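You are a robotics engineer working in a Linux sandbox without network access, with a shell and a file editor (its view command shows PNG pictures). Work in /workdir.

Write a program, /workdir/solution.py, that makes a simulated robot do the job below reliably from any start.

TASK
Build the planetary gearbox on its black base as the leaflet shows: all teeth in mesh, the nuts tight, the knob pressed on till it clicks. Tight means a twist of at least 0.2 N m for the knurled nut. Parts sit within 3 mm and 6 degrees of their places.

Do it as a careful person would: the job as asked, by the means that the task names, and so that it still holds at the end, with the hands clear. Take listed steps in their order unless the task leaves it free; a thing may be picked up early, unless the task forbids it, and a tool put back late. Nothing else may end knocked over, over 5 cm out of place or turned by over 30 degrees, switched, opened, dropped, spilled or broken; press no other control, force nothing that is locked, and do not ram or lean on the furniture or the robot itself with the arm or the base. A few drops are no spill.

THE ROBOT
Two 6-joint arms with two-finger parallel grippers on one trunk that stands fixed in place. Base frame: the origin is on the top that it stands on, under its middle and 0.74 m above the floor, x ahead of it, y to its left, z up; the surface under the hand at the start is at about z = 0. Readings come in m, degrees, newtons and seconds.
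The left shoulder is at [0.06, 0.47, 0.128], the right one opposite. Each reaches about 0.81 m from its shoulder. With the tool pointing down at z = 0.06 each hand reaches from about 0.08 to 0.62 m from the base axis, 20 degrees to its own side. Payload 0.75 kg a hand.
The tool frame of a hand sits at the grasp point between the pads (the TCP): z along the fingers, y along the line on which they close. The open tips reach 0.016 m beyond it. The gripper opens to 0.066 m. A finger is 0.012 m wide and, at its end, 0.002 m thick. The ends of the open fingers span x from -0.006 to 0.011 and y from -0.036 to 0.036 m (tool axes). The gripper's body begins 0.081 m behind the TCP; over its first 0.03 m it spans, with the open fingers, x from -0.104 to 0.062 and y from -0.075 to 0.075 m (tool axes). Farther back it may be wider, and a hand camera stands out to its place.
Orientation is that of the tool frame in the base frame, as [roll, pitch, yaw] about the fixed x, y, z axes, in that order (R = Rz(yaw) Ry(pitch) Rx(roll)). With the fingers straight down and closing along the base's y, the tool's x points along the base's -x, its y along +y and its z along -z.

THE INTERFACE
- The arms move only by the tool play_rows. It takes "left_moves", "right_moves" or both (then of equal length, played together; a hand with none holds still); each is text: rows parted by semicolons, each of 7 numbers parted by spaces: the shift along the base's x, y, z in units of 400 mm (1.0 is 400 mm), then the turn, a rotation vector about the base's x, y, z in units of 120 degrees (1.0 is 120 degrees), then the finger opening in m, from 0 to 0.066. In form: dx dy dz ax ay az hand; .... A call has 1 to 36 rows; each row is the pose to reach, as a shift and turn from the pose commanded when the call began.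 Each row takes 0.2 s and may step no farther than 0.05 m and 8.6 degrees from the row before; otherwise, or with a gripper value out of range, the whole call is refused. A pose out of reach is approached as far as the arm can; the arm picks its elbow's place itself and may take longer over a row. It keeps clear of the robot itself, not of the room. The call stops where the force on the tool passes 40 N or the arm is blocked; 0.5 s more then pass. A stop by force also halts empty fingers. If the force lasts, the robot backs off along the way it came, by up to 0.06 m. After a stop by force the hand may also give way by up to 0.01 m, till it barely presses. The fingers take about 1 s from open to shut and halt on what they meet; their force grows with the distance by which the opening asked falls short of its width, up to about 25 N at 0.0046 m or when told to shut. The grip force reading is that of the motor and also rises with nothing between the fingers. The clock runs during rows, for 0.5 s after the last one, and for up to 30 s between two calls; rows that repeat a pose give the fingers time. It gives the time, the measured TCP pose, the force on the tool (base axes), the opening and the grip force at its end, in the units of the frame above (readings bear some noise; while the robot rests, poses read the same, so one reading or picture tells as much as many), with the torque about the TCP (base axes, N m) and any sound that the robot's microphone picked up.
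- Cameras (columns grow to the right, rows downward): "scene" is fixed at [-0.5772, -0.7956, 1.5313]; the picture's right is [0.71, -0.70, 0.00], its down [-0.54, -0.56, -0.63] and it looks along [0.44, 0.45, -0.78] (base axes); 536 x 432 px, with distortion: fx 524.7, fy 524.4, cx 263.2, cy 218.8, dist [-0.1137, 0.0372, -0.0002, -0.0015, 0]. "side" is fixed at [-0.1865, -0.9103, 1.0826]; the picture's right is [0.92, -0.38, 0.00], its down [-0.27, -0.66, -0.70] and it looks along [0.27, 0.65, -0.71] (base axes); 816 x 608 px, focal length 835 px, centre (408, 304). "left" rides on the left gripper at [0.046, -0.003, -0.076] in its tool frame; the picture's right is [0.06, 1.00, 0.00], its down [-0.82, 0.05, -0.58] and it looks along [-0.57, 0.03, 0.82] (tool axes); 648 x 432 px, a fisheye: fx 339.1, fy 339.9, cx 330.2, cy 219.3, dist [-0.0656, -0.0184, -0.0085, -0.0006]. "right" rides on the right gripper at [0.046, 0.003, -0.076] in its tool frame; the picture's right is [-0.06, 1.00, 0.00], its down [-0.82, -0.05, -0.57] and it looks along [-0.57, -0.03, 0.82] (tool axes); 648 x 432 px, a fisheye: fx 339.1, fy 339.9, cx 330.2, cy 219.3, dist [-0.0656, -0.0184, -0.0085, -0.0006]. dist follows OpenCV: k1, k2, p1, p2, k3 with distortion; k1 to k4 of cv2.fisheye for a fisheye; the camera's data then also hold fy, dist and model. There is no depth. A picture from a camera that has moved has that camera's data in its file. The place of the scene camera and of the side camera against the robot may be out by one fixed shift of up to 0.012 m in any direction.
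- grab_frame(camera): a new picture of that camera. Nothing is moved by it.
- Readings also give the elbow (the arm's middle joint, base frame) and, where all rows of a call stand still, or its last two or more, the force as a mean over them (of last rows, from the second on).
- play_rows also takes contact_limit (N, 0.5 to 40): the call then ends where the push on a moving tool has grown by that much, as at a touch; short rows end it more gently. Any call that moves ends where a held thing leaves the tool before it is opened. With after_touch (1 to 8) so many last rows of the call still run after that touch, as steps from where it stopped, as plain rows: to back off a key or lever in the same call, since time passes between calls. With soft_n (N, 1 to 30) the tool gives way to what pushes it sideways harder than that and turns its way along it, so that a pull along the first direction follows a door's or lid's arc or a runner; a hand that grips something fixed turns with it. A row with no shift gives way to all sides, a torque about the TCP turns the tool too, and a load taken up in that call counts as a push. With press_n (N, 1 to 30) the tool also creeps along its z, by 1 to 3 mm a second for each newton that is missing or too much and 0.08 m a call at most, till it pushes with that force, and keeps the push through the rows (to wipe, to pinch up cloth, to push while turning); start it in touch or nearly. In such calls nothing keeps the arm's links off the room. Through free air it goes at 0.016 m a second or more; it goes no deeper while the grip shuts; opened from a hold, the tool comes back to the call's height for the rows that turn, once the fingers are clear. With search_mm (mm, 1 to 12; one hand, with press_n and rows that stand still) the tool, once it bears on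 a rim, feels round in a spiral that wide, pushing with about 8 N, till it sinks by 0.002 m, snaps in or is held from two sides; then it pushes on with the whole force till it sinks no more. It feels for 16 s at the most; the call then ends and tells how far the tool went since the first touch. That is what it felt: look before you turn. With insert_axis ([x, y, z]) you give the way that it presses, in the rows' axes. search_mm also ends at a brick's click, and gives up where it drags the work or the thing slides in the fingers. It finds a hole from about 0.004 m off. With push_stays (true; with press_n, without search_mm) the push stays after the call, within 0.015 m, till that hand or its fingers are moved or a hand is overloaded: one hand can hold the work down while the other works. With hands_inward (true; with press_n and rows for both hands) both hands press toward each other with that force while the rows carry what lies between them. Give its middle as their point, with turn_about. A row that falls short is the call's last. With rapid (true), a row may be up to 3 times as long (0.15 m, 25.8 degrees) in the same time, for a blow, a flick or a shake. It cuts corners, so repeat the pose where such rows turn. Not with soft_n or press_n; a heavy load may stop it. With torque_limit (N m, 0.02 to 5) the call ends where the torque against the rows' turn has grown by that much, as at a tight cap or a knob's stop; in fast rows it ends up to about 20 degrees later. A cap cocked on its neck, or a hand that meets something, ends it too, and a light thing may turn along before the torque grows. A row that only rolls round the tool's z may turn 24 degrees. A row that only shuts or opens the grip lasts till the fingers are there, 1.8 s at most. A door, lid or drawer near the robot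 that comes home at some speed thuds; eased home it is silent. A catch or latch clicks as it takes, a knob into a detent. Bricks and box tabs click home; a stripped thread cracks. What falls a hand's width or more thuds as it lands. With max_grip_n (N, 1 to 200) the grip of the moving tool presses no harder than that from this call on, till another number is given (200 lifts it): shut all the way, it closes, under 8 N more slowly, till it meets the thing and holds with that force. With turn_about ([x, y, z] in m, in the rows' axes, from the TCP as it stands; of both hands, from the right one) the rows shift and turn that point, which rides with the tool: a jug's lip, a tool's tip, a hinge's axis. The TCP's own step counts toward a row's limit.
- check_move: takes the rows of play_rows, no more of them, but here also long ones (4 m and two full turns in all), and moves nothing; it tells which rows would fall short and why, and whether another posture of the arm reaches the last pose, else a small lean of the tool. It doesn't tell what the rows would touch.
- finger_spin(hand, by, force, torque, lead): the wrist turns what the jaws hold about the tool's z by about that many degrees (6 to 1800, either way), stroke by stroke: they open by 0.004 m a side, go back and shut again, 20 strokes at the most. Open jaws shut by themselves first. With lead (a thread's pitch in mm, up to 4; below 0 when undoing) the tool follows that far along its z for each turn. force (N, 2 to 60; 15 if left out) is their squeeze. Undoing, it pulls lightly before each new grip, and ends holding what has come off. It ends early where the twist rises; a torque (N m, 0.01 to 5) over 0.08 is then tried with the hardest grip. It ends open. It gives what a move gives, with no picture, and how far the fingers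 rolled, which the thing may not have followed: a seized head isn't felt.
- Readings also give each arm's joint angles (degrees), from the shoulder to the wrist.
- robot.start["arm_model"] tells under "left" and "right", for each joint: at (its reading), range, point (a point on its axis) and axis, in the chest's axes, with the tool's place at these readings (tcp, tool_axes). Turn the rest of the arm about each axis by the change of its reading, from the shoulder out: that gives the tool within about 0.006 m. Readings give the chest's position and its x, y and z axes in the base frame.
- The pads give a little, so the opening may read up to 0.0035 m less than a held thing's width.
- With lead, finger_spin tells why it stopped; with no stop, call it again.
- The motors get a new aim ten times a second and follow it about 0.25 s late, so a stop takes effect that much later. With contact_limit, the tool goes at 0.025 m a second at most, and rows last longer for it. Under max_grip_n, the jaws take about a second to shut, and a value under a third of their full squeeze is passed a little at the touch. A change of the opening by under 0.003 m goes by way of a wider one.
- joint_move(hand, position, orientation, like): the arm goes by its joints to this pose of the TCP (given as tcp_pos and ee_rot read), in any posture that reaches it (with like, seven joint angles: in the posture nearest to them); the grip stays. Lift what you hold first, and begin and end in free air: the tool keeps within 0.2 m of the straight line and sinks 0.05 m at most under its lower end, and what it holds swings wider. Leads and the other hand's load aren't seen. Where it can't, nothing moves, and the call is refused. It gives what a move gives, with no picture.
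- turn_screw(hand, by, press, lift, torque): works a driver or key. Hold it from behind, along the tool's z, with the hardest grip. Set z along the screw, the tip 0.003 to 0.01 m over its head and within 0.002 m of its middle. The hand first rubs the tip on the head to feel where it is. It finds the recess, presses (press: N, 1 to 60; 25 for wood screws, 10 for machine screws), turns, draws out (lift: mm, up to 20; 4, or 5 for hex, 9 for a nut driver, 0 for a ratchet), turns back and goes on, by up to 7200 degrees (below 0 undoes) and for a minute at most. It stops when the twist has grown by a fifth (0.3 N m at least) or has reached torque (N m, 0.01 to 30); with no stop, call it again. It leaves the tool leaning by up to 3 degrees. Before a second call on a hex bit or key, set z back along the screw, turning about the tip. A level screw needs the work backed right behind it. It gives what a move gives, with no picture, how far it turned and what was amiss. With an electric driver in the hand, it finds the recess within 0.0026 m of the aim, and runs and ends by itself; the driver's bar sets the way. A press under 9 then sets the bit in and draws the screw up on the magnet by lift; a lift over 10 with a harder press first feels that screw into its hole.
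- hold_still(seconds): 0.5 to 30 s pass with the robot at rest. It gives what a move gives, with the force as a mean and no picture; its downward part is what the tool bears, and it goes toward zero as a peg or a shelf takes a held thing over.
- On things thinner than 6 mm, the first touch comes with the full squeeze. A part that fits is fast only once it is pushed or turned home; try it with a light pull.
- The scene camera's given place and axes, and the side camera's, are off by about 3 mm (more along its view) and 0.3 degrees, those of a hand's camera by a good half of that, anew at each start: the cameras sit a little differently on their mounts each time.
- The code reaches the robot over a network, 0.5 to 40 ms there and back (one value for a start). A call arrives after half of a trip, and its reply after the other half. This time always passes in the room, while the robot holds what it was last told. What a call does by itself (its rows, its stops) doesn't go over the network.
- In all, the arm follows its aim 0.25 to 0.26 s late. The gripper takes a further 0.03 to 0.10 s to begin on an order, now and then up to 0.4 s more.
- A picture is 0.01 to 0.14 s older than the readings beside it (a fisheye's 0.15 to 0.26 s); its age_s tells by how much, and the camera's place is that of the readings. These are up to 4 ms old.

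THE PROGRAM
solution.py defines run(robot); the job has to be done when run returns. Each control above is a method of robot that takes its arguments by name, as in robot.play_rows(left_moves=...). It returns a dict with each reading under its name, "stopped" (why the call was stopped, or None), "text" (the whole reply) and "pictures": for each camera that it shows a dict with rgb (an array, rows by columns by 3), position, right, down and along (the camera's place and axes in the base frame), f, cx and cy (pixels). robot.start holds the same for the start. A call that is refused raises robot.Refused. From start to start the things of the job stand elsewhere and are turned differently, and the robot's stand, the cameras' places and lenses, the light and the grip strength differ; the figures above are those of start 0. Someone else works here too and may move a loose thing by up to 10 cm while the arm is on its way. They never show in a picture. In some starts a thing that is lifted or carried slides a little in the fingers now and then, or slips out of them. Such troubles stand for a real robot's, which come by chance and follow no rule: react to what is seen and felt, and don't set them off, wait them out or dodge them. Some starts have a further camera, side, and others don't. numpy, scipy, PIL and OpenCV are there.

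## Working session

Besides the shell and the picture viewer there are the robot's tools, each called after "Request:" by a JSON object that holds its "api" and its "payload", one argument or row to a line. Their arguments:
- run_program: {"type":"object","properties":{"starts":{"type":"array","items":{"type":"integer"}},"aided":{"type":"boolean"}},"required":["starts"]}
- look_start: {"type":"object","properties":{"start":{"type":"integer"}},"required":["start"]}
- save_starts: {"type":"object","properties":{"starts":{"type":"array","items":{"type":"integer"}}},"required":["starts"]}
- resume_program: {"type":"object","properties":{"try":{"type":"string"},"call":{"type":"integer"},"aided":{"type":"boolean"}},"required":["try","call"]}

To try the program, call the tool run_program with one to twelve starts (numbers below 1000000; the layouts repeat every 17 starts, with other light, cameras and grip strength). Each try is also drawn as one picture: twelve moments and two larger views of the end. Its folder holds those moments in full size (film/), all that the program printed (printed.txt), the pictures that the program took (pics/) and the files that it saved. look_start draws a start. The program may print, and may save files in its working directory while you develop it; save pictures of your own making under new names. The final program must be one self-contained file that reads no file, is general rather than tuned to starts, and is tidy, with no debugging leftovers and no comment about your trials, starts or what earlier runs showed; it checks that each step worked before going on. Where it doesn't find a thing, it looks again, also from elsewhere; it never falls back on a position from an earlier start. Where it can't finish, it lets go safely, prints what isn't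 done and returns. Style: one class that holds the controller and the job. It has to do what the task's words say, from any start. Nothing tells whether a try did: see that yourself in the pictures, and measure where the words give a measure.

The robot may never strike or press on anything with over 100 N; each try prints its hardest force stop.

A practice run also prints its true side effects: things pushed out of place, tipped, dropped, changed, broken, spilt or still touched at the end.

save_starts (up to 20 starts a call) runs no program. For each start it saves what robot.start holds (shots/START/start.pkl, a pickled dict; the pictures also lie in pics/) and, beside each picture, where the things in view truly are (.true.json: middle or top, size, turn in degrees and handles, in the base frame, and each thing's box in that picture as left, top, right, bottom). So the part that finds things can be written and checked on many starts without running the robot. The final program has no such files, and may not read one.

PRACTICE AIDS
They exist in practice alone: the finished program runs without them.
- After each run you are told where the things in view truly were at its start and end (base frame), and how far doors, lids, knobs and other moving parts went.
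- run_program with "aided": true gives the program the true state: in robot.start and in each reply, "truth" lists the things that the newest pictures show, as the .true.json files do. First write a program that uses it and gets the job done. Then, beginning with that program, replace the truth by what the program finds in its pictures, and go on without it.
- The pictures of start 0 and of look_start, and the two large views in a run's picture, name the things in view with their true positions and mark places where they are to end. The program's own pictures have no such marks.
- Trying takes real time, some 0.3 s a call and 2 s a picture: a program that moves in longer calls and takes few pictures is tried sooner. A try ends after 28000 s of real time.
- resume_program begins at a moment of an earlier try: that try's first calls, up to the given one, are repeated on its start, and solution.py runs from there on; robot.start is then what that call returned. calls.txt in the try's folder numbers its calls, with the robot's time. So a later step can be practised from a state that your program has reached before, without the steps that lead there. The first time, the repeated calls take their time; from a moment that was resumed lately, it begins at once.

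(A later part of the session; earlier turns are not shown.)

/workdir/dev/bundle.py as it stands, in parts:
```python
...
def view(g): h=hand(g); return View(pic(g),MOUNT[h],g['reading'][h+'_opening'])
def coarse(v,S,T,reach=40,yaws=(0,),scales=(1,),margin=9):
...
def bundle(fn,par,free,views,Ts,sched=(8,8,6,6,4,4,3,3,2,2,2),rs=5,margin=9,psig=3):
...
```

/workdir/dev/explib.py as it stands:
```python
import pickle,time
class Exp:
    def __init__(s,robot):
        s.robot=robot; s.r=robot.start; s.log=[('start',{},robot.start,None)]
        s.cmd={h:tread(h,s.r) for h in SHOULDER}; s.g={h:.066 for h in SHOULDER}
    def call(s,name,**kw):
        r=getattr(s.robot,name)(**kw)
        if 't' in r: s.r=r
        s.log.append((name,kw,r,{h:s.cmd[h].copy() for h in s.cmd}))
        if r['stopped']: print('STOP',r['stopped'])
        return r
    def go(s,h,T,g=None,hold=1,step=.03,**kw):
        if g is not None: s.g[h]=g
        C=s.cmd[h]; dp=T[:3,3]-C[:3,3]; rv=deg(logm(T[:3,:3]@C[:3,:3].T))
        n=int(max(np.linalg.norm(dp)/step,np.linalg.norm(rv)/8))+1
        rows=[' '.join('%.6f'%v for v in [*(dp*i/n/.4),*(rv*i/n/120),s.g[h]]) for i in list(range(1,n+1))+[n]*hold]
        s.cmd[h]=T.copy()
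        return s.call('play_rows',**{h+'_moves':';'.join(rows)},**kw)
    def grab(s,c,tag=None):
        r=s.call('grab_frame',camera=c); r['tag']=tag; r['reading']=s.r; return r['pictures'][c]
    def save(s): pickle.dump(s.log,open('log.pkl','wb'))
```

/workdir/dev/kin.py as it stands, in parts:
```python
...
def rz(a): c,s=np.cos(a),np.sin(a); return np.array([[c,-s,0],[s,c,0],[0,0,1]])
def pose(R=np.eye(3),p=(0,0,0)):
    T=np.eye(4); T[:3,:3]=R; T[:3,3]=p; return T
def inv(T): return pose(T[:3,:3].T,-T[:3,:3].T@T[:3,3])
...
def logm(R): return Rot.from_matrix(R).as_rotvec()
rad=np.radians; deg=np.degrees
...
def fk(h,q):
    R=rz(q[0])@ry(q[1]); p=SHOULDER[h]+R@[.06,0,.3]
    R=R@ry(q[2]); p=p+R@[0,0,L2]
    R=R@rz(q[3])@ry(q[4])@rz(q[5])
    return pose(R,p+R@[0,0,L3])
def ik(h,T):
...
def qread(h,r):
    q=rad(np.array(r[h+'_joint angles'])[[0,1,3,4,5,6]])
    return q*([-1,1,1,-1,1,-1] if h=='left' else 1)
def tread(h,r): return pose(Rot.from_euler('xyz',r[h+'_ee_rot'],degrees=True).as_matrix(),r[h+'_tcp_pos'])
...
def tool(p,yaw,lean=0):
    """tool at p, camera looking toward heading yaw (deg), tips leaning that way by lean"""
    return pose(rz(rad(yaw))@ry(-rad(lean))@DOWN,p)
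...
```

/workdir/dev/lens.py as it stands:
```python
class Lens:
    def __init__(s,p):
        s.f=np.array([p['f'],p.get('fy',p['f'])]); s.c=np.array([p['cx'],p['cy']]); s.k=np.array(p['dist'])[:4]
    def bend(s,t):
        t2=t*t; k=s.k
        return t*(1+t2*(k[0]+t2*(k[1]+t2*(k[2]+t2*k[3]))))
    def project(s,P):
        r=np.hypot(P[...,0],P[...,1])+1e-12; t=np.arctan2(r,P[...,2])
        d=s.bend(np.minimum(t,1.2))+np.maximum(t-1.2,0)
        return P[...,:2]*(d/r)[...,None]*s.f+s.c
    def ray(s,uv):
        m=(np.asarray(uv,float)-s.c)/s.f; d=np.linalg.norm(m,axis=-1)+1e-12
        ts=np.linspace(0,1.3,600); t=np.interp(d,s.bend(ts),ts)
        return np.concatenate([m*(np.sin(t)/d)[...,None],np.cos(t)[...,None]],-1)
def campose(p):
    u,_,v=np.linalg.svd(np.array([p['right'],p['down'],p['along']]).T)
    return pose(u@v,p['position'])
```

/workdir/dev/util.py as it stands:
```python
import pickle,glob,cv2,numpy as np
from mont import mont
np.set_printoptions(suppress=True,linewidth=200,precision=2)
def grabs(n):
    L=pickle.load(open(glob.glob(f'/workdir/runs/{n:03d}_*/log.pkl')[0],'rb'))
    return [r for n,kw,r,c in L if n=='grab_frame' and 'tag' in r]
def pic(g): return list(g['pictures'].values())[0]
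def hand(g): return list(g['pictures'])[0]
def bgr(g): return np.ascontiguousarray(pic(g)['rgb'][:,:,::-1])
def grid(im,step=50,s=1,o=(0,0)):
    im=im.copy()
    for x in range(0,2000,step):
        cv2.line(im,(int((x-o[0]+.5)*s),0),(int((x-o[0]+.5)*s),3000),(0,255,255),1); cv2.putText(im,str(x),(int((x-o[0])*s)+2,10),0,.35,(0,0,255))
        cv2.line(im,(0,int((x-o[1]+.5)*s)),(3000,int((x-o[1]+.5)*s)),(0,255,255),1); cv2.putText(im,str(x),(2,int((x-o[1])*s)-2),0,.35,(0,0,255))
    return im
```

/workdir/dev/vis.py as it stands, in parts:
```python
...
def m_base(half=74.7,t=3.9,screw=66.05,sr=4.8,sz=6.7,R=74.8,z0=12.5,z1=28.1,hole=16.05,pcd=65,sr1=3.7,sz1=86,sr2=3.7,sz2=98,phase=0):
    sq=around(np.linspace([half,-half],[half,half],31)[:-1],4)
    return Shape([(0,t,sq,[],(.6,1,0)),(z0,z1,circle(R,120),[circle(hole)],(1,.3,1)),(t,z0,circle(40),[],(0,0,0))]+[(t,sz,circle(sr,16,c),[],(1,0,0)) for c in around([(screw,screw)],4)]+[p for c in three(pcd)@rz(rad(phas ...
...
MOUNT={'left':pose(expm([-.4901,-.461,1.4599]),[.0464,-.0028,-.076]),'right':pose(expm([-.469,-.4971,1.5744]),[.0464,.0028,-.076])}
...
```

Request:
{"api": "run_program", "payload": {
  "starts": [12]
}}

```text
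start 12: the program ran to its end; ended at 120 s after 125 calls; force stops 0; side effects: none; picture: runs/006_start12/film.png
truly, at the start (base frame, m): bronze bush middle [0.282, 0.074, 0.008], turned 171.0 degrees; output carrier middle [0.123, 0.158, 0.017], turned -76.0 degrees; middle carrier middle [0.458, -0.144, 0.019], turned -52.0 degrees; planet gear middle [0.177, 0.324, 0.008], turned -89.0 degrees; planet gear middle [0.187, 0.011, 0.008], turned 154.0 degrees; planet gear middle [0.497, -0.016, 0.008], turned 178.0 degrees; planet gear middle [0.145, -0.343, 0.008], turned 178.0 degrees; planet gear middle [0.125, -0.075, 0.008], turned -15.0 degrees; planet gear middle [0.21, -0.414, 0.008], turned -36.0 degrees; ring gear middle [0.375, 0.39, 0.012], turned -141.0 degrees; ring gear middle [0.399, -0.324, 0.012], turned -152.0 degrees; sun gear middle [0.069, -0.186, 0.026], turned 21.0 degrees; gearbox cover middle [0.436, 0.169, 0.009], turned -16.0 degrees; knurled nut middle [0.37, 0.045, 0.008], turned -94.0 degrees; knurled nut middle [0.267, -0.185, 0.008], turned -87.0 degrees; knurled nut middle [0.655, -0.289, 0.008], turned 126.0 degrees
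truly, at the end (base frame, m): bronze bush middle [0.282, 0.074, 0.008], turned 171.0 degrees; output carrier middle [0.123, 0.158, 0.017], turned -76.0 degrees; middle carrier middle [0.458, -0.144, 0.019], turned -52.0 degrees; planet gear middle [0.177, 0.324, 0.008], turned -89.0 degrees; planet gear middle [0.187, 0.011, 0.008], turned 154.0 degrees; planet gear middle [0.497, -0.016, 0.008], turned 178.0 degrees; planet gear middle [0.145, -0.343, 0.008], turned 178.0 degrees; planet gear middle [0.125, -0.075, 0.008], turned -15.0 degrees; planet gear middle [0.21, -0.414, 0.008], turned -36.0 degrees; ring gear middle [0.375, 0.39, 0.012], turned -141.0 degrees; ring gear middle [0.399, -0.324, 0.012], turned -152.0 degrees; sun gear middle [0.069, -0.186, 0.026], turned 21.0 degrees; gearbox cover middle [0.436, 0.169, 0.009], turned -16.0 degrees; knurled nut middle [0.37, 0.045, 0.008], turned -94.0 degrees; knurled nut middle [0.267, -0.185, 0.008], turned -87.0 degrees; knurled nut middle [0.655, -0.289, 0.008], turned 126.0 degrees
 [-0.05 -0.12  0.24] want [ 0.18  0.   -0.05 -0.13 -0.31 -0.06] got [ 0.5  -0.01 -0.36 -0.61 -0.33  0.04] s [-0.12  0.01  0.01  0.19 -0.33 -0.04]
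6 0 [ 6.08 -2.86  6.67] [-1.21 -0.19  0.01] want [-0.42  0.86 -2.74 -0.85  2.78 -0.33] got [-0.88  1.08 -2.9  -0.41  3.03 -0.73] s [ 0.26  0.88 -0.14 -0.72  0.1   0.02]
6 1 [-1.82  1.84  1.07] [ 0.   -0.55  0.11] want [ 0.46  0.   -0.21 -0.44  0.09  0.37] got [ 0.75  0.06 -0.63 -0.78  0.36  0.77] s [-0.09 -0.06  0.12  0.07  0.07 -0.02]
6 2 [ 0.78 -1.26 -1.63] [0.29 0.22 0.1 ] want [-0.29  0.    0.31  0.34 -0.16 -0.4 ] got [-0.43 -0.05  0.49  0.69 -0.84 -0.45] s [-0.06  0.05  0.13 -0.07  0.32 -0.33]
6 3 [-1.02 -1.36  0.47] [-0.43 -0.12  0.11] want [ 0.14  0.   -0.09 -0.35  0.58  0.05] got [ 0.28 -0.02 -0.02 -0.4   1.15 -0.01] s [ 0.06  0.02 -0.36 -0.23 -0.22  0.01]
6 4 [2.08 1.24 0.07] [ 0.7  -0.42 -0.2 ] want [-0.14  0.   -0.03  0.05 -0.61  0.06] got [-0.09  0.05 -0.14  0.2  -0.81  0.2 ] s [-0.24 -0.05  0.14  0.13 -0.15 -0.2 ]
6 5 [ 0.08 -1.46 -0.13] [-0.16 -0.07  0.11] want [-0.04  0.    0.03 -0.15  0.3  -0.14] got [-0.08 -0.06  0.22 -0.4   0.04 -0.07] s [-0.16  0.06 -0.22 -0.03  0.61 -0.45]
6 6 [-1.12  0.54  0.47] [0.24 0.14 0.1 ] want [ 0.04  0.   -0.09  0.25  0.15 -0.07] got [ 0.38 -0.02 -0.02  0.31  0.24  0.27] s [-0.14  0.02 -0.37  0.22  0.26 -0.27]
7 0 [-3.11  1.65 -1.81] [ 0.92  0.44 -0.71] want [ 0.04 -0.52  1.22  0.9  -1.21  0.72] got [ 0.02 -0.52  0.93  1.21 -1.13  0.97] s [ 0.22 -1.09  0.59 -0.03 -0.43  0.13]
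7 1 [ 0.29 -1.15 -1.61] [-0.34 -0.14  0.31] want [ 0.02  0.    0.3  -0.31 -0.1  -0.27] got [-0.07 -0.15  0.61 -0.91 -0.34 -0.84] s [ 0.3   0.15 -0.01  0.32 -0.12  0.19]
7 2 [-2.21  1.95  0.29] [ 0.26  0.54 -0.51] want [ 0.1   0.   -0.06  0.59 -0.04  0.57] got [ 0.06  0.1  -0.24  0.81 -0.09  1.12] s [ 0.23 -0.1  -0.12  0.07 -0.31 -0.18]
7 3 [-0.11 -0.95 -0.11] [-0.37 -0.    0.6 ] want [ 0.03  0.    0.02 -0.21  0.22 -0.56] got [ 0.15 -0.07 -0.04 -0.39  0.93 -0.52] s [ 0.09  0.07  0.04 -0.1  -0.36 -0.41]
7 4 [ 1.59  1.65 -1.01] [ 0.52 -0.14 -0.1 ] want [-0.11  0.    0.18  0.18 -0.84 -0.03] got [-0.42 -0.02  0.43  0.68 -1.43 -0.08] s [ 0.11  0.02  0.05 -0.23  0.23  0.08]
7 5 [-1.41 -0.35  1.09] [-0.7  -0.13  0.31] want [ 0.31  0.   -0.22 -0.51  0.54  0.05] got [ 0.54 -0.01 -0.02 -0.89  0.75 -0.01] s [-0.03  0.01 -0.5   0.1   0.14  0.01]
7 6 [1.39 0.85 0.89] [ 0.39  0.2  -0.3 ] want [-0.23  0.   -0.17  0.38 -0.23  0.05] got [-0.46 -0.01 -0.92  0.59  0.12  0.02] s [ 0.03  0.01  0.44  0.08 -0.7  -0.02]
```

```bash
cd /workdir; sed 's/  */ /g; s/0\././g' runs/006_start12/printed.txt | sed -n '1,39p;68,81p'
```

```text
hold [.3434, -.0517, .1337] [179.1, -.2, -125.2] [4.4, 4.2, 4.5]
hold [.3433, -.0518, .1333] [179.1, -.3, -125.2] [4.1, 3.4, 4.5]
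hold [.3431, -.0518, .1331] [179.1, -.3, -125.2] [3.4, 2.7, 3.3]
hold [.343, -.0518, .1329] [179.1, -.3, -125.2] [2.9, 4.0, 3.0]
hold [.3429, -.0517, .1329] [179.1, -.4, -125.2] [1.9, 1.9, 1.9]
zero [.3429, -.0517, .1327] [179.1, -.4, -125.2] [2.1, 2.9, 2.5]
zero [.3428, -.0517, .1326] [179.1, -.4, -125.2] [1.7, 1.5, 2.6]
zero [.3427, -.0517, .1324] [179.1, -.4, -125.2] [.9, 1.7, 1.6]
zero [.3427, -.0518, .1322] [179.1, -.4, -125.2] [2.3, 1.6, 1.7]
zero [.3426, -.0518, .1321] [179.1, -.4, -125.1] [1.5, 1.2, 1.2]
zero [.3425, -.0518, .132] [179.1, -.4, -125.1] [2.1, .9, 1.3]
0 0 [ 2.81 .19 -.92] [-.1 -1.06 .55] want [ .12 . .16 -.93 -.69 -.38] got [ .13 .08 .89 -.91 -1.36 -.61] s [ .19 -.08 -.42 -.31 .32 -.14]
0 1 [.41 .29 4.48] [ .09 -.09 -.25] want [-.01 . -.86 -.03 .84 .24] got [ .01 .01 -1.4 .2 1.69 .5 ] s [-.01 -.01 .24 -.2 -.5 .13]
0 2 [ 1.31 .19 -2.72] [ .22 -.43 .25] want [-.02 . .52 -.23 -.83 -.26] got [-.03 .05 .34 .1 -1.28 -.84] s [ .03 -.05 .48 -.61 .11 .2 ]
0 3 [-.39 -2.51 -.52] [-.58 -. -.55] want [ .01 . .09 -.33 .55 .59] got [ .01 -.11 .21 -.7 1.01 1.26] s [-.01 .11 .18 .08 -.11 -.29]
0 4 [ .11 2.39 -.42] [ .73 -.05 .65] want [-. . .07 .36 -.67 -.67] got [-.03 .01 -.01 .69 -.6 -1.17] s [ .03 -.01 .39 -.05 -.42 .12]
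0 5 [ .71 -.61 -.42] [-.16 -.28 -.45] want [ .02 . .08 -.33 -.06 .5 ] got [ .01 .01 -.05 -.4 -.05 .94] s [ .21 -.01 .43 -.2 -.35 -.06]
0 6 [-.59 -.21 -.62] [-.02 .1 .45] want [ .01 . .12 .08 .01 -.44] got [ .02 .01 .06 .3 -.07 -.9 ] s [-.02 -.01 .36 .05 .07 .08]
1 0 [-3.7 -1.17 -1.18] [ .63 .62 -1.39] want [-.07 -.85 1.67 .86 -.99 1.26] got [-.2 -.12 1.48 .71 -1.09 1.43] s [-.07 -1.84 .48 .44 -.25 .21]
1 1 [-2. .13 5.52] [ .47 -.13 .3 ] want [ .13 -.74 .19 .16 .08 -.19] got [ .19 -1.03 .79 .2 -.06 -.53] s [ .14 -.81 -.3 .24 .49 -.04]
1 2 [1.6 1.23 .62] [ .11 -.12 -.4 ] want [-.06 . -.12 -.04 -.41 .34] got [-.14 -. -.14 -.12 -.36 .86] s [-.12 . -.28 .12 -.39 -.15]
1 3 [-.8 .63 -.18] [-.23 .25 .6 ] want [ .08 . .03 .08 -.06 -.53] got [ .09 -.05 .32 .31 -.65 -1.15] s [.19 .05 .01 .05 .25 .24]
1 4 [ .2 -1.27 1.02] [-.74 .24 -.6 ] want [-.01 . -.21 -.24 .51 .63] got [ .07 -.01 -.72 -.61 1.23 1.06] s [-.07 .01 .22 .1 -.37 -.05]
1 5 [-.2 .73 -2.78] [.02 .44 .31] want [-.08 . .54 .38 -.74 -.43] got [-.02 .04 .09 .2 -.73 -.55] s [-.27 -.04 .74 .46 -.36 -.26]
1 6 [-1. -1.37 -1.98] [-.58 .62 -.19] want [-.07 . .37 .18 .07 .11] got [-.2 -.03 1.16 .51 -.35 .43] s [-.06 .03 -.49 -.05 .77 .06]
2 0 [2.5 1.67 2.75] [-2.77 -1.04 .13] want [ .84 1.92 -3.8 -2.46 3.55 1.05] got [ .99 1.83 -3.68 -2.63 3.74 1.31] s [ .05 1.19 -.41 -.1 .16 .12]
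2 1 [ 1.3 .67 -.35] [.27 .09 .21] want [-.17 . .06 .21 -.43 -.39] got [-.11 .12 -.19 .06 -.55 -1. ] s [-.26 -.12 .55 .44 -.23 .23]
2 2 [-.8 -1.13 -.25] [-.28 .36 -.69] want [-.06 . .05 .16 .34 .61] got [-.28 -. .07 .54 .53 .98] s [ .02 . .28 -.11 .16 .01]
2 3 [-.1 .97 .05] [-.09 -.39 .62] want [ .22 . -.01 -.39 -.2 -.37] got [ .21 .01 -.05 -.54 -.35 -.95] s [ .21 -.01 .05 -.13 -.2 .2 ]
2 4 [-.9 -.23 -.15] [-.12 .24 -.59] want [.01 . .03 .15 .17 .58] got [ .04 -.03 -.01 .22 .05 .93] s [-.04 .03 .01 .21 .47 .04]
2 5 [ .1 -.73 -.45] [-.23 .08 .32] want [-.03 . .09 -.06 .06 -.34] got [-.03 .02 -.05 -.4 .33 -.41] s [-.2 -.02 .44 .05 .08 -.31]
2 6 [-.7 .97 -.55] [ .24 .23 -.09] want [-. . .1 .33 -.23 .07] got [ .01 .03 -.04 .68 -.51 -.01] s [-.01 -.03 .44 -.07 -.07 .01]
3 0 [ 6.6 -2.4 1.55] [1.35 .83 .7 ] want [-1.33 . -.31 1.42 -.15 -2.13] got [-1.39 -.09 -.89 1.27 .05 -2.36] s [-.14 .09 .28 .42 -.55 -.15]
3 1 [-1.7 -.6 -3.85] [-.14 .3 -.19] want [ .05 . .74 .16 -.38 .23] got [ .14 .12 .99 .3 -.42 .51] s [ .12 -.12 .05 .14 -.31 .1 ]
3 2 [1.5 . 2.35] [ .26 -.35 .21] want [-.08 . -.45 -.14 .25 -.28] got [-.19 -.04 .17 -.41 .28 -.56] s [-.09 .04 -.92 -.01 .32 -.1 ]
3 3 [-.1 3.1 2.85] [ .82 -.25 -.19] want [ .11 . -.55 .27 -.1 .28] got [ .1 -.04 -.61 .61 -.26 .56] s [ .2 .04 -.24 -.06 -.19 .09]
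3 4 [ .5 -1.3 -.65] [-.26 -.23 .31] want [ . . .12 -.34 .09 -.29] got [ . . -.03 -.51 .73 -.76] s [-. -. .45 -.11 -.3 .09]
3 5 [ .5 1.7 -.75] [ .6 -.22 -.49] want [-. . .14 .17 -.64 .47] got [ .05 .04 -.07 .4 -.98 .91] s [-.05 -.04 .51 .05 -. -.06]
3 6 [-.1 -2.4 -.75] [-.45 .03 .41] want [-.05 . .14 -.23 .43 -.44] got [ .02 -. .27 -.5 .34 -.34] s [-.27 . .17 -.02 .43 -.48]
0 0 [-2.62 -2.71 -2.83] [ .11 .14 -.05] want [ . -.87 2.02 .18 -1.16 .02] got [-. -.94 1.03 .2 -.89 -.04] s [ . -1.03 1.29 .26 -.62 .04]
0 1 [-1.52 -2.31 -5.83] [-.66 .43 -.06] want [ . . 1.1 -.02 -.41 .05] got [ .01 -.05 1.84 .01 -.99 -.01] s [-.01 .05 -.44 -.01 .23 .01]
0 2 [.68 .69 3.37] [-.01 -.02 -.06] want [-.01 . -.65 -.03 .47 .06] got [-.02 .01 -1.27 -. 1.46 .02] s [ .02 -.01 .32 . -.64 -.02]
0 3 [ .58 .89 -3.13] [ .16 -.14 -.06] want [ .01 . .6 -.02 -.97 .05] got [-.01 -.02 .59 -. -1.27 -.04] s [ .01 .02 .31 . -.04 .04]
0 4 [-.72 -.81 -.23] [-.42 .26 -.06] want [ .02 . .04 -.02 .27 .09] got [ .03 -.01 .27 . .35 .04] s [ .19 .01 .07 -. .27 -.04]
0 5 [.78 .89 1.07] [ .08 -.08 -.06] want [-.01 . -.2 -.02 -.1 .05] got [-.06 .01 -.09 -. -.22 -.07] s [ .06 -.01 -.41 . -.24 .07]
0 6 [-.32 .29 .67] [-.17 .09 -.06] want [ .06 . -.13 -.02 .13 .12] got [ .1 -.02 -.08 -.1 .39 .52] s [ .16 .02 -.35 .1 .09 -.01]
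1 0 [ 6.39 -2.65 -3.89] [-2.03 -.64 .41] want [-.11 1.48 -1.78 -1.68 1.62 -.34] got [-.44 .61 -.91 -1.9 1.01 -1.08] s [ .14 1.97 -1.17 -.06 .96 .37]
1 1 [-2.31 3.25 -3.19] [-.37 .51 -.4 ] want [ .34 .88 -.87 .21 .6 .72] got [ .66 1.07 -1.2 .42 .83 1.23] s [-.12 .91 .03 .08 .11 -.13]
1 2 [ 2.69 -2.35 .01] [-.02 -.21 .2 ] want [-.32 . -. -.2 .12 -.51] got [-.51 -.02 .03 -.42 .18 -.99] s [-.01 .02 -.03 -.06 .29 .1 ]
1 3 [-1.81 1.65 .01] [ .37 . -.31] want [ .19 . -.01 .22 -.09 .48] got [ .42 .04 -.11 .21 -.42 .91] s [-.03 -.04 .11 .29 -.02 -.05]
1 4 [ .79 -2.45 -.19] [-.16 .12 .2 ] want [-.23 . .04 .01 .41 -.43] got [-.44 -.01 -.05 .19 1.15 -.85] s [ .01 .01 .39 -.19 -.39 .04]
1 5 [ .29 2.55 -.59] [ .64 -.67 -.2 ] want [ .21 . .1 -.17 -.76 .42] got [ .38 -.02 .04 -.09 -1.12 .79] s [ .03 .02 .36 -.37 .01 .01]
1 6 [ .69 -2.25 -.49] [-.21 .04 .2 ] want [-.17 . .1 -.09 .31 -.37] got [-.2 -.01 .01 -.41 .3 -.58] s [-.17 .01 .39 .04 .36 -.17]
```

```bash
cd /workdir; cat > dev/e5.py <<'E'
def run(robot):
    e=Exp(robot); rng=np.random.default_rng(0); D=[]
    try:
        e.go('left',tool([.3,.35,.25],0))
        h='right'; B=np.array([.345,-.05,0])
        T0=tool(B+[0,-.02,.13],55); e.go(h,T0); q0=ik(h,T0); qc=q0.copy()
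        w=rad([.2,1.1,.3,.28,.35,.38])
        for mode in 'abcdefg':
            for k in range(40):
                qn=q0+rad(rng.normal(0,.6,6)) if k%4==0 else qc+rad(rng.normal(0,.25,6))
                ramp=lambda n:[qc+(qn-qc)*i/n for i in range(1,n+1)]
                kw={}
                if mode=='a': Q=ramp(1)
                if mode=='b': Q=ramp(4)
                if mode=='c': Q=ramp(12)
                if mode=='d': Q=[qn+w*2.5*(1-i/8)*(-1)**i for i in range(9)]
                if mode=='e': Q=[qn+(qc-qn)*.45**i for i in range(1,10)]+[qn]
                if mode=='f': Q=ramp(2); kw=dict(contact_limit=40)
                if mode=='g': Q=[qn+w*2*(1-i/16)*(-1)**i for i in range(17)]
                C=e.cmd[h]; rows=[]
                for q in Q:
                    T=fk(h,q); rows.append(' '.join('%.7f'%v for v in [*((T[:3,3]-C[:3,3])/.4),*(deg(logm(T[:3,:3]@C[:3,:3].T))/120),.066]))
                e.cmd[h]=fk(h,qn); r=e.call('play_rows',right_moves=';'.join(rows),**kw); qc=qn
                r['mode']=mode
                if mode=='b': e.grab(h)
    finally: e.save()
E
cat dev/kin.py dev/explib.py dev/e5.py > solution.py
```

```text
(no output)
```

Request:
{"api": "run_program", "payload": {
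  "starts": [12],
  "aided": true
}}

```text
start 12: the program crashed; ended at 206 s after 163 calls; force stops 0; side effects: none; picture: runs/007_start12/film.png
truly, at the start (base frame, m): bronze bush middle [0.282, 0.074, 0.008], turned 171.0 degrees; output carrier middle [0.123, 0.158, 0.017], turned -76.0 degrees; middle carrier middle [0.458, -0.144, 0.019], turned -52.0 degrees; planet gear middle [0.177, 0.324, 0.008], turned -89.0 degrees; planet gear middle [0.187, 0.011, 0.008], turned 154.0 degrees; planet gear middle [0.497, -0.016, 0.008], turned 178.0 degrees; planet gear middle [0.145, -0.343, 0.008], turned 178.0 degrees; planet gear middle [0.125, -0.075, 0.008], turned -15.0 degrees; planet gear middle [0.21, -0.414, 0.008], turned -36.0 degrees; ring gear middle [0.375, 0.39, 0.012], turned -141.0 degrees; ring gear middle [0.399, -0.324, 0.012], turned -152.0 degrees; sun gear middle [0.069, -0.186, 0.026], turned 21.0 degrees; gearbox cover middle [0.436, 0.169, 0.009], turned -16.0 degrees; knurled nut middle [0.37, 0.045, 0.008], turned -94.0 degrees; knurled nut middle [0.267, -0.185, 0.008], turned -87.0 degrees; knurled nut middle [0.655, -0.289, 0.008], turned 126.0 degrees
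truly, at the end (base frame, m): bronze bush middle [0.282, 0.074, 0.008], turned 171.0 degrees; output carrier middle [0.123, 0.158, 0.017], turned -76.0 degrees; middle carrier middle [0.458, -0.144, 0.019], turned -52.0 degrees; planet gear middle [0.177, 0.324, 0.008], turned -89.0 degrees; planet gear middle [0.187, 0.011, 0.008], turned 154.0 degrees; planet gear middle [0.497, -0.016, 0.008], turned 178.0 degrees; planet gear middle [0.145, -0.343, 0.008], turned 178.0 degrees; planet gear middle [0.125, -0.075, 0.008], turned -15.0 degrees; planet gear middle [0.21, -0.414, 0.008], turned -36.0 degrees; ring gear middle [0.375, 0.39, 0.012], turned -141.0 degrees; ring gear middle [0.399, -0.324, 0.012], turned -152.0 degrees; sun gear middle [0.069, -0.186, 0.026], turned 21.0 degrees; gearbox cover middle [0.436, 0.169, 0.009], turned -16.0 degrees; knurled nut middle [0.37, 0.045, 0.008], turned -94.0 degrees; knurled nut middle [0.267, -0.185, 0.008], turned -87.0 degrees; knurled nut middle [0.655, -0.289, 0.008], turned 126.0 degrees
Traceback (most recent call last):
  File "solution.py", line 86, in run
    e.cmd[h]=fk(h,qn); r=e.call('play_rows',right_moves=';'.join(rows),**kw); qc=qn
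                         ~~~~~~^^^^^^^^^^^^^^^^^^^^^^^^^^^^^^^^^^^^^^^^^^^^^
  File "solution.py", line 49, in call
    r=getattr(s.robot,name)(**kw)
Refused: row 2 steps farther than a row can; nothing moved
```

```bash
cd /workdir; cat > /tmp/c.py <<'E'
import sys,time; sys.path.insert(0,'dev')
from bundle import *
L=pickle.load(open('runs/007_start12/log.pkl','rb')); h='right'
R=rz(rad(55)).T
for mode in 'abcdefg':
    X=[(c[h],r) for n,kw,r,c in L if r.get('mode')==mode]
    qc=deg([ik(h,c) for c,r in X]); q=deg([ik(h,tread(h,r)) for c,r in X]); pe=np.array([R@(tread(h,r)[:3,3]-c[:3,3]) for c,r in X])*1000
    best=[]
    for j in range(6):
        b=min((np.std(q[1:,j]-np.clip(q[:-1,j],qc[1:,j]+o-w,qc[1:,j]+o+w)),w) for w in np.arange(0,1.5,.025) for o in np.mean(q[:,j]-qc[:,j])+np.arange(-.4,.4,.02)); best.append(b)
    print(mode,'pos',pe.mean(0),pe.std(0),'q sd',(q-qc).std(0),'res',np.array(best)[:,0],'w',np.array(best)[:,1])
G=grabs(7); S=m_base(); B=pose(np.eye(3),[.345,-.05,0]); E=[]
for g in G:
    v=view(g)
    if not E: s,T=coarse(v,S,inv(v.read)@B,30,(-2,0,2),(.97,1,1.03))
    else: T=inv(v.read)@Bp
    T=bundle(m_base,{},[],[v],[T],(6,4,3,2,2,2))[1][0]; Bp=v.read@T
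    Rr=tread(h,g['reading']); Tt=B@inv(T)@inv(MOUNT[h]); Rc=v.read@inv(MOUNT[h])
    E.append(np.r_[R@(Tt[:3,3]-Rr[:3,3])*1000,R@deg(logm(Tt[:3,:3]@Rr[:3,:3].T)),R@(Rc[:3,3]-Rr[:3,3])*1000,deg(ik(h,Rr)-qread(h,g['reading']))])
E=np.array(E); print(E.std(0)); print(E[:14,:6])
E
python3 /tmp/c.py
```

```text
a pos [-2.99  0.95 -4.96] [1.33 1.27 5.12] q sd [0.14 0.48 0.37 0.17 0.31 0.18] res [0.09 0.04 0.2  0.09 0.16 0.15] w [0.12 0.93 0.4  0.15 0.45 0.12]
b pos [-2.78 -0.14 -1.99] [1.31 1.09 4.89] q sd [0.13 0.62 0.29 0.15 0.19 0.18] res [0.08 0.07 0.17 0.09 0.15 0.15] w [0.12 1.1  0.28 0.12 0.15 0.12]
c pos [-2.82  0.28 -2.45] [0.84 0.98 5.39] q sd [0.11 0.66 0.23 0.14 0.19 0.17] res [0.05 0.06 0.17 0.08 0.17 0.13] w [0.12 1.12 0.2  0.15 0.1  0.12]Traceback (most recent call last):
  File "/tmp/c.py", line 10, in <module>
    b=min((np.std(q[1:,j]-np.clip(q[:-1,j],qc[1:,j]+o-w,qc[1:,j]+o+w)),w) for w in np.arange(0,1.5,.025) for o in np.mean(q[:,j]-qc[:,j])+np.arange(-.4,.4,.02)); best.append(b)
  File "/tmp/c.py", line 10, in <genexpr>
    b=min((np.std(q[1:,j]-np.clip(q[:-1,j],qc[1:,j]+o-w,qc[1:,j]+o+w)),w) for w in np.arange(0,1.5,.025) for o in np.mean(q[:,j]-qc[:,j])+np.arange(-.4,.4,.02)); best.append(b)
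                                                                                                                          ~^^^^^
IndexError: too many indices for array: array is 1-dimensional, but 2 were indexed
```

```bash
cd /workdir && ls -la . dev runs && cat dev/kin.py
```

```text
.:
total 40
drwxr-xr-x  7 agent agent 4096 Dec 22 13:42 .
drwxr-xr-x 22 root  root  4096 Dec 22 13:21 ..
drwxr-xr-x  2 agent agent 4096 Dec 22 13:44 dev
drwxr-xr-x  2 agent agent 4096 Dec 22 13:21 pics
drwxr-xr-x  8 agent agent 4096 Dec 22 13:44 runs
drwxr-xr-x 19 agent agent 4096 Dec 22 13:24 shots
-rw-r--r--  1 agent agent 4410 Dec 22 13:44 solution.py
drwxr-xr-x  3 agent agent 4096 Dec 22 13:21 start0

dev:
total 60
drwxr-xr-x 2 agent agent 4096 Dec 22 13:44 .
drwxr-xr-x 7 agent agent 4096 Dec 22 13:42 ..
-rw-r--r-- 1 agent agent 2825 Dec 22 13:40 bundle.py
-rw-r--r-- 1 agent agent 1424 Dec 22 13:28 e2.py
-rw-r--r-- 1 agent agent 2542 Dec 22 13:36 e3.py
-rw-r--r-- 1 agent agent 1551 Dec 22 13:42 e4.py
-rw-r--r-- 1 agent agent 1335 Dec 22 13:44 e5.py
-rw-r--r-- 1 agent agent 1063 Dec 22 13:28 explib.py
-rw-r--r-- 1 agent agent 2012 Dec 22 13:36 kin.py
-rw-r--r-- 1 agent agent  807 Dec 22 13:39 lens.py
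-rw-r--r-- 1 agent agent  632 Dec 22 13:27 mont.py
-rw-r--r-- 1 agent agent  828 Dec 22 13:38 util.py
-rw-r--r-- 1 agent agent 9565 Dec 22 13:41 vis.py

runs:
total 32
drwxr-xr-x 8 agent agent 4096 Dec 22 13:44 .
drwxr-xr-x 7 agent agent 4096 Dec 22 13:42 ..
drwxr-xr-x 4 agent agent 4096 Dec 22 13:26 002_start0
drwxr-xr-x 4 agent agent 4096 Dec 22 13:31 003_start12
drwxr-xr-x 4 agent agent 4096 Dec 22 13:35 004_start12
drwxr-xr-x 4 agent agent 4096 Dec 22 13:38 005_start29
drwxr-xr-x 4 agent agent 4096 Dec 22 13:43 006_start12
drwxr-xr-x 4 agent agent 4096 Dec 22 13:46 007_start12
import numpy as np, cv2
from scipy.spatial.transform import Rotation as Rot
SHOULDER={'left':np.array([.06,.47,.128]),'right':np.array([.06,-.47,.128])}
def rx(a): c,s=np.cos(a),np.sin(a); return np.array([[1,0,0],[0,c,-s],[0,s,c]])
def ry(a): c,s=np.cos(a),np.sin(a); return np.array([[c,0,s],[0,1,0],[-s,0,c]])
def rz(a): c,s=np.cos(a),np.sin(a); return np.array([[c,-s,0],[s,c,0],[0,0,1]])
def pose(R=np.eye(3),p=(0,0,0)):
    T=np.eye(4); T[:3,:3]=R; T[:3,3]=p; return T
def inv(T): return pose(T[:3,:3].T,-T[:3,:3].T@T[:3,3])
def expm(v): return cv2.Rodrigues(np.asarray(v,float))[0]
def logm(R): return Rot.from_matrix(R).as_rotvec()
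rad=np.radians; deg=np.degrees
L1=np.hypot(.06,.3); A1=np.arctan2(.06,.3); L2=.3; L3=.1997
def fk(h,q):
    R=rz(q[0])@ry(q[1]); p=SHOULDER[h]+R@[.06,0,.3]
    R=R@ry(q[2]); p=p+R@[0,0,L2]
    R=R@rz(q[3])@ry(q[4])@rz(q[5])
    return pose(R,p+R@[0,0,L3])
def ik(h,T):
    w=T[:3,3]-T[:3,2]*L3-SHOULDER[h]
    r=np.hypot(w[0],w[1]); d=np.linalg.norm(w)
    if d>=L1+L2: return None
    q0=np.arctan2(w[1],w[0])
    q1=np.arctan2(r,w[2])-np.arccos((L1**2+d*d-L2**2)/(2*L1*d))-A1
    q2=np.pi-np.arccos((L1**2+L2**2-d*d)/(2*L1*L2))+A1
    M=(rz(q0)@ry(q1+q2)).T@T[:3,:3]
    return np.array([q0,q1,q2,np.arctan2(M[1,2],M[0,2]),np.arccos(M[2,2]),np.arctan2(M[2,1],-M[2,0])])
def qread(h,r):
    q=rad(np.array(r[h+'_joint angles'])[[0,1,3,4,5,6]])
    return q*([-1,1,1,-1,1,-1] if h=='left' else 1)
def tread(h,r): return pose(Rot.from_euler('xyz',r[h+'_ee_rot'],degrees=True).as_matrix(),r[h+'_tcp_pos'])
DOWN=ry(np.pi)
def tool(p,yaw,lean=0):
    """tool at p, camera looking toward heading yaw (deg), tips leaning that way by lean"""
    return pose(rz(rad(yaw))@ry(-rad(lean))@DOWN,p)
def radial(h,p): return deg(np.arctan2(p[1]-SHOULDER[h][1],p[0]-SHOULDER[h][0]))
def jac(h,q):
    T=fk(h,q); J=np.zeros((6,6))
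    for j in range(6):
        d=q.copy(); d[j]+=1e-5; U=fk(h,d)
        J[:3,j]=(U[:3,3]-T[:3,3])/1e-5; J[3:,j]=logm(U[:3,:3]@T[:3,:3].T)/1e-5
    return J
```

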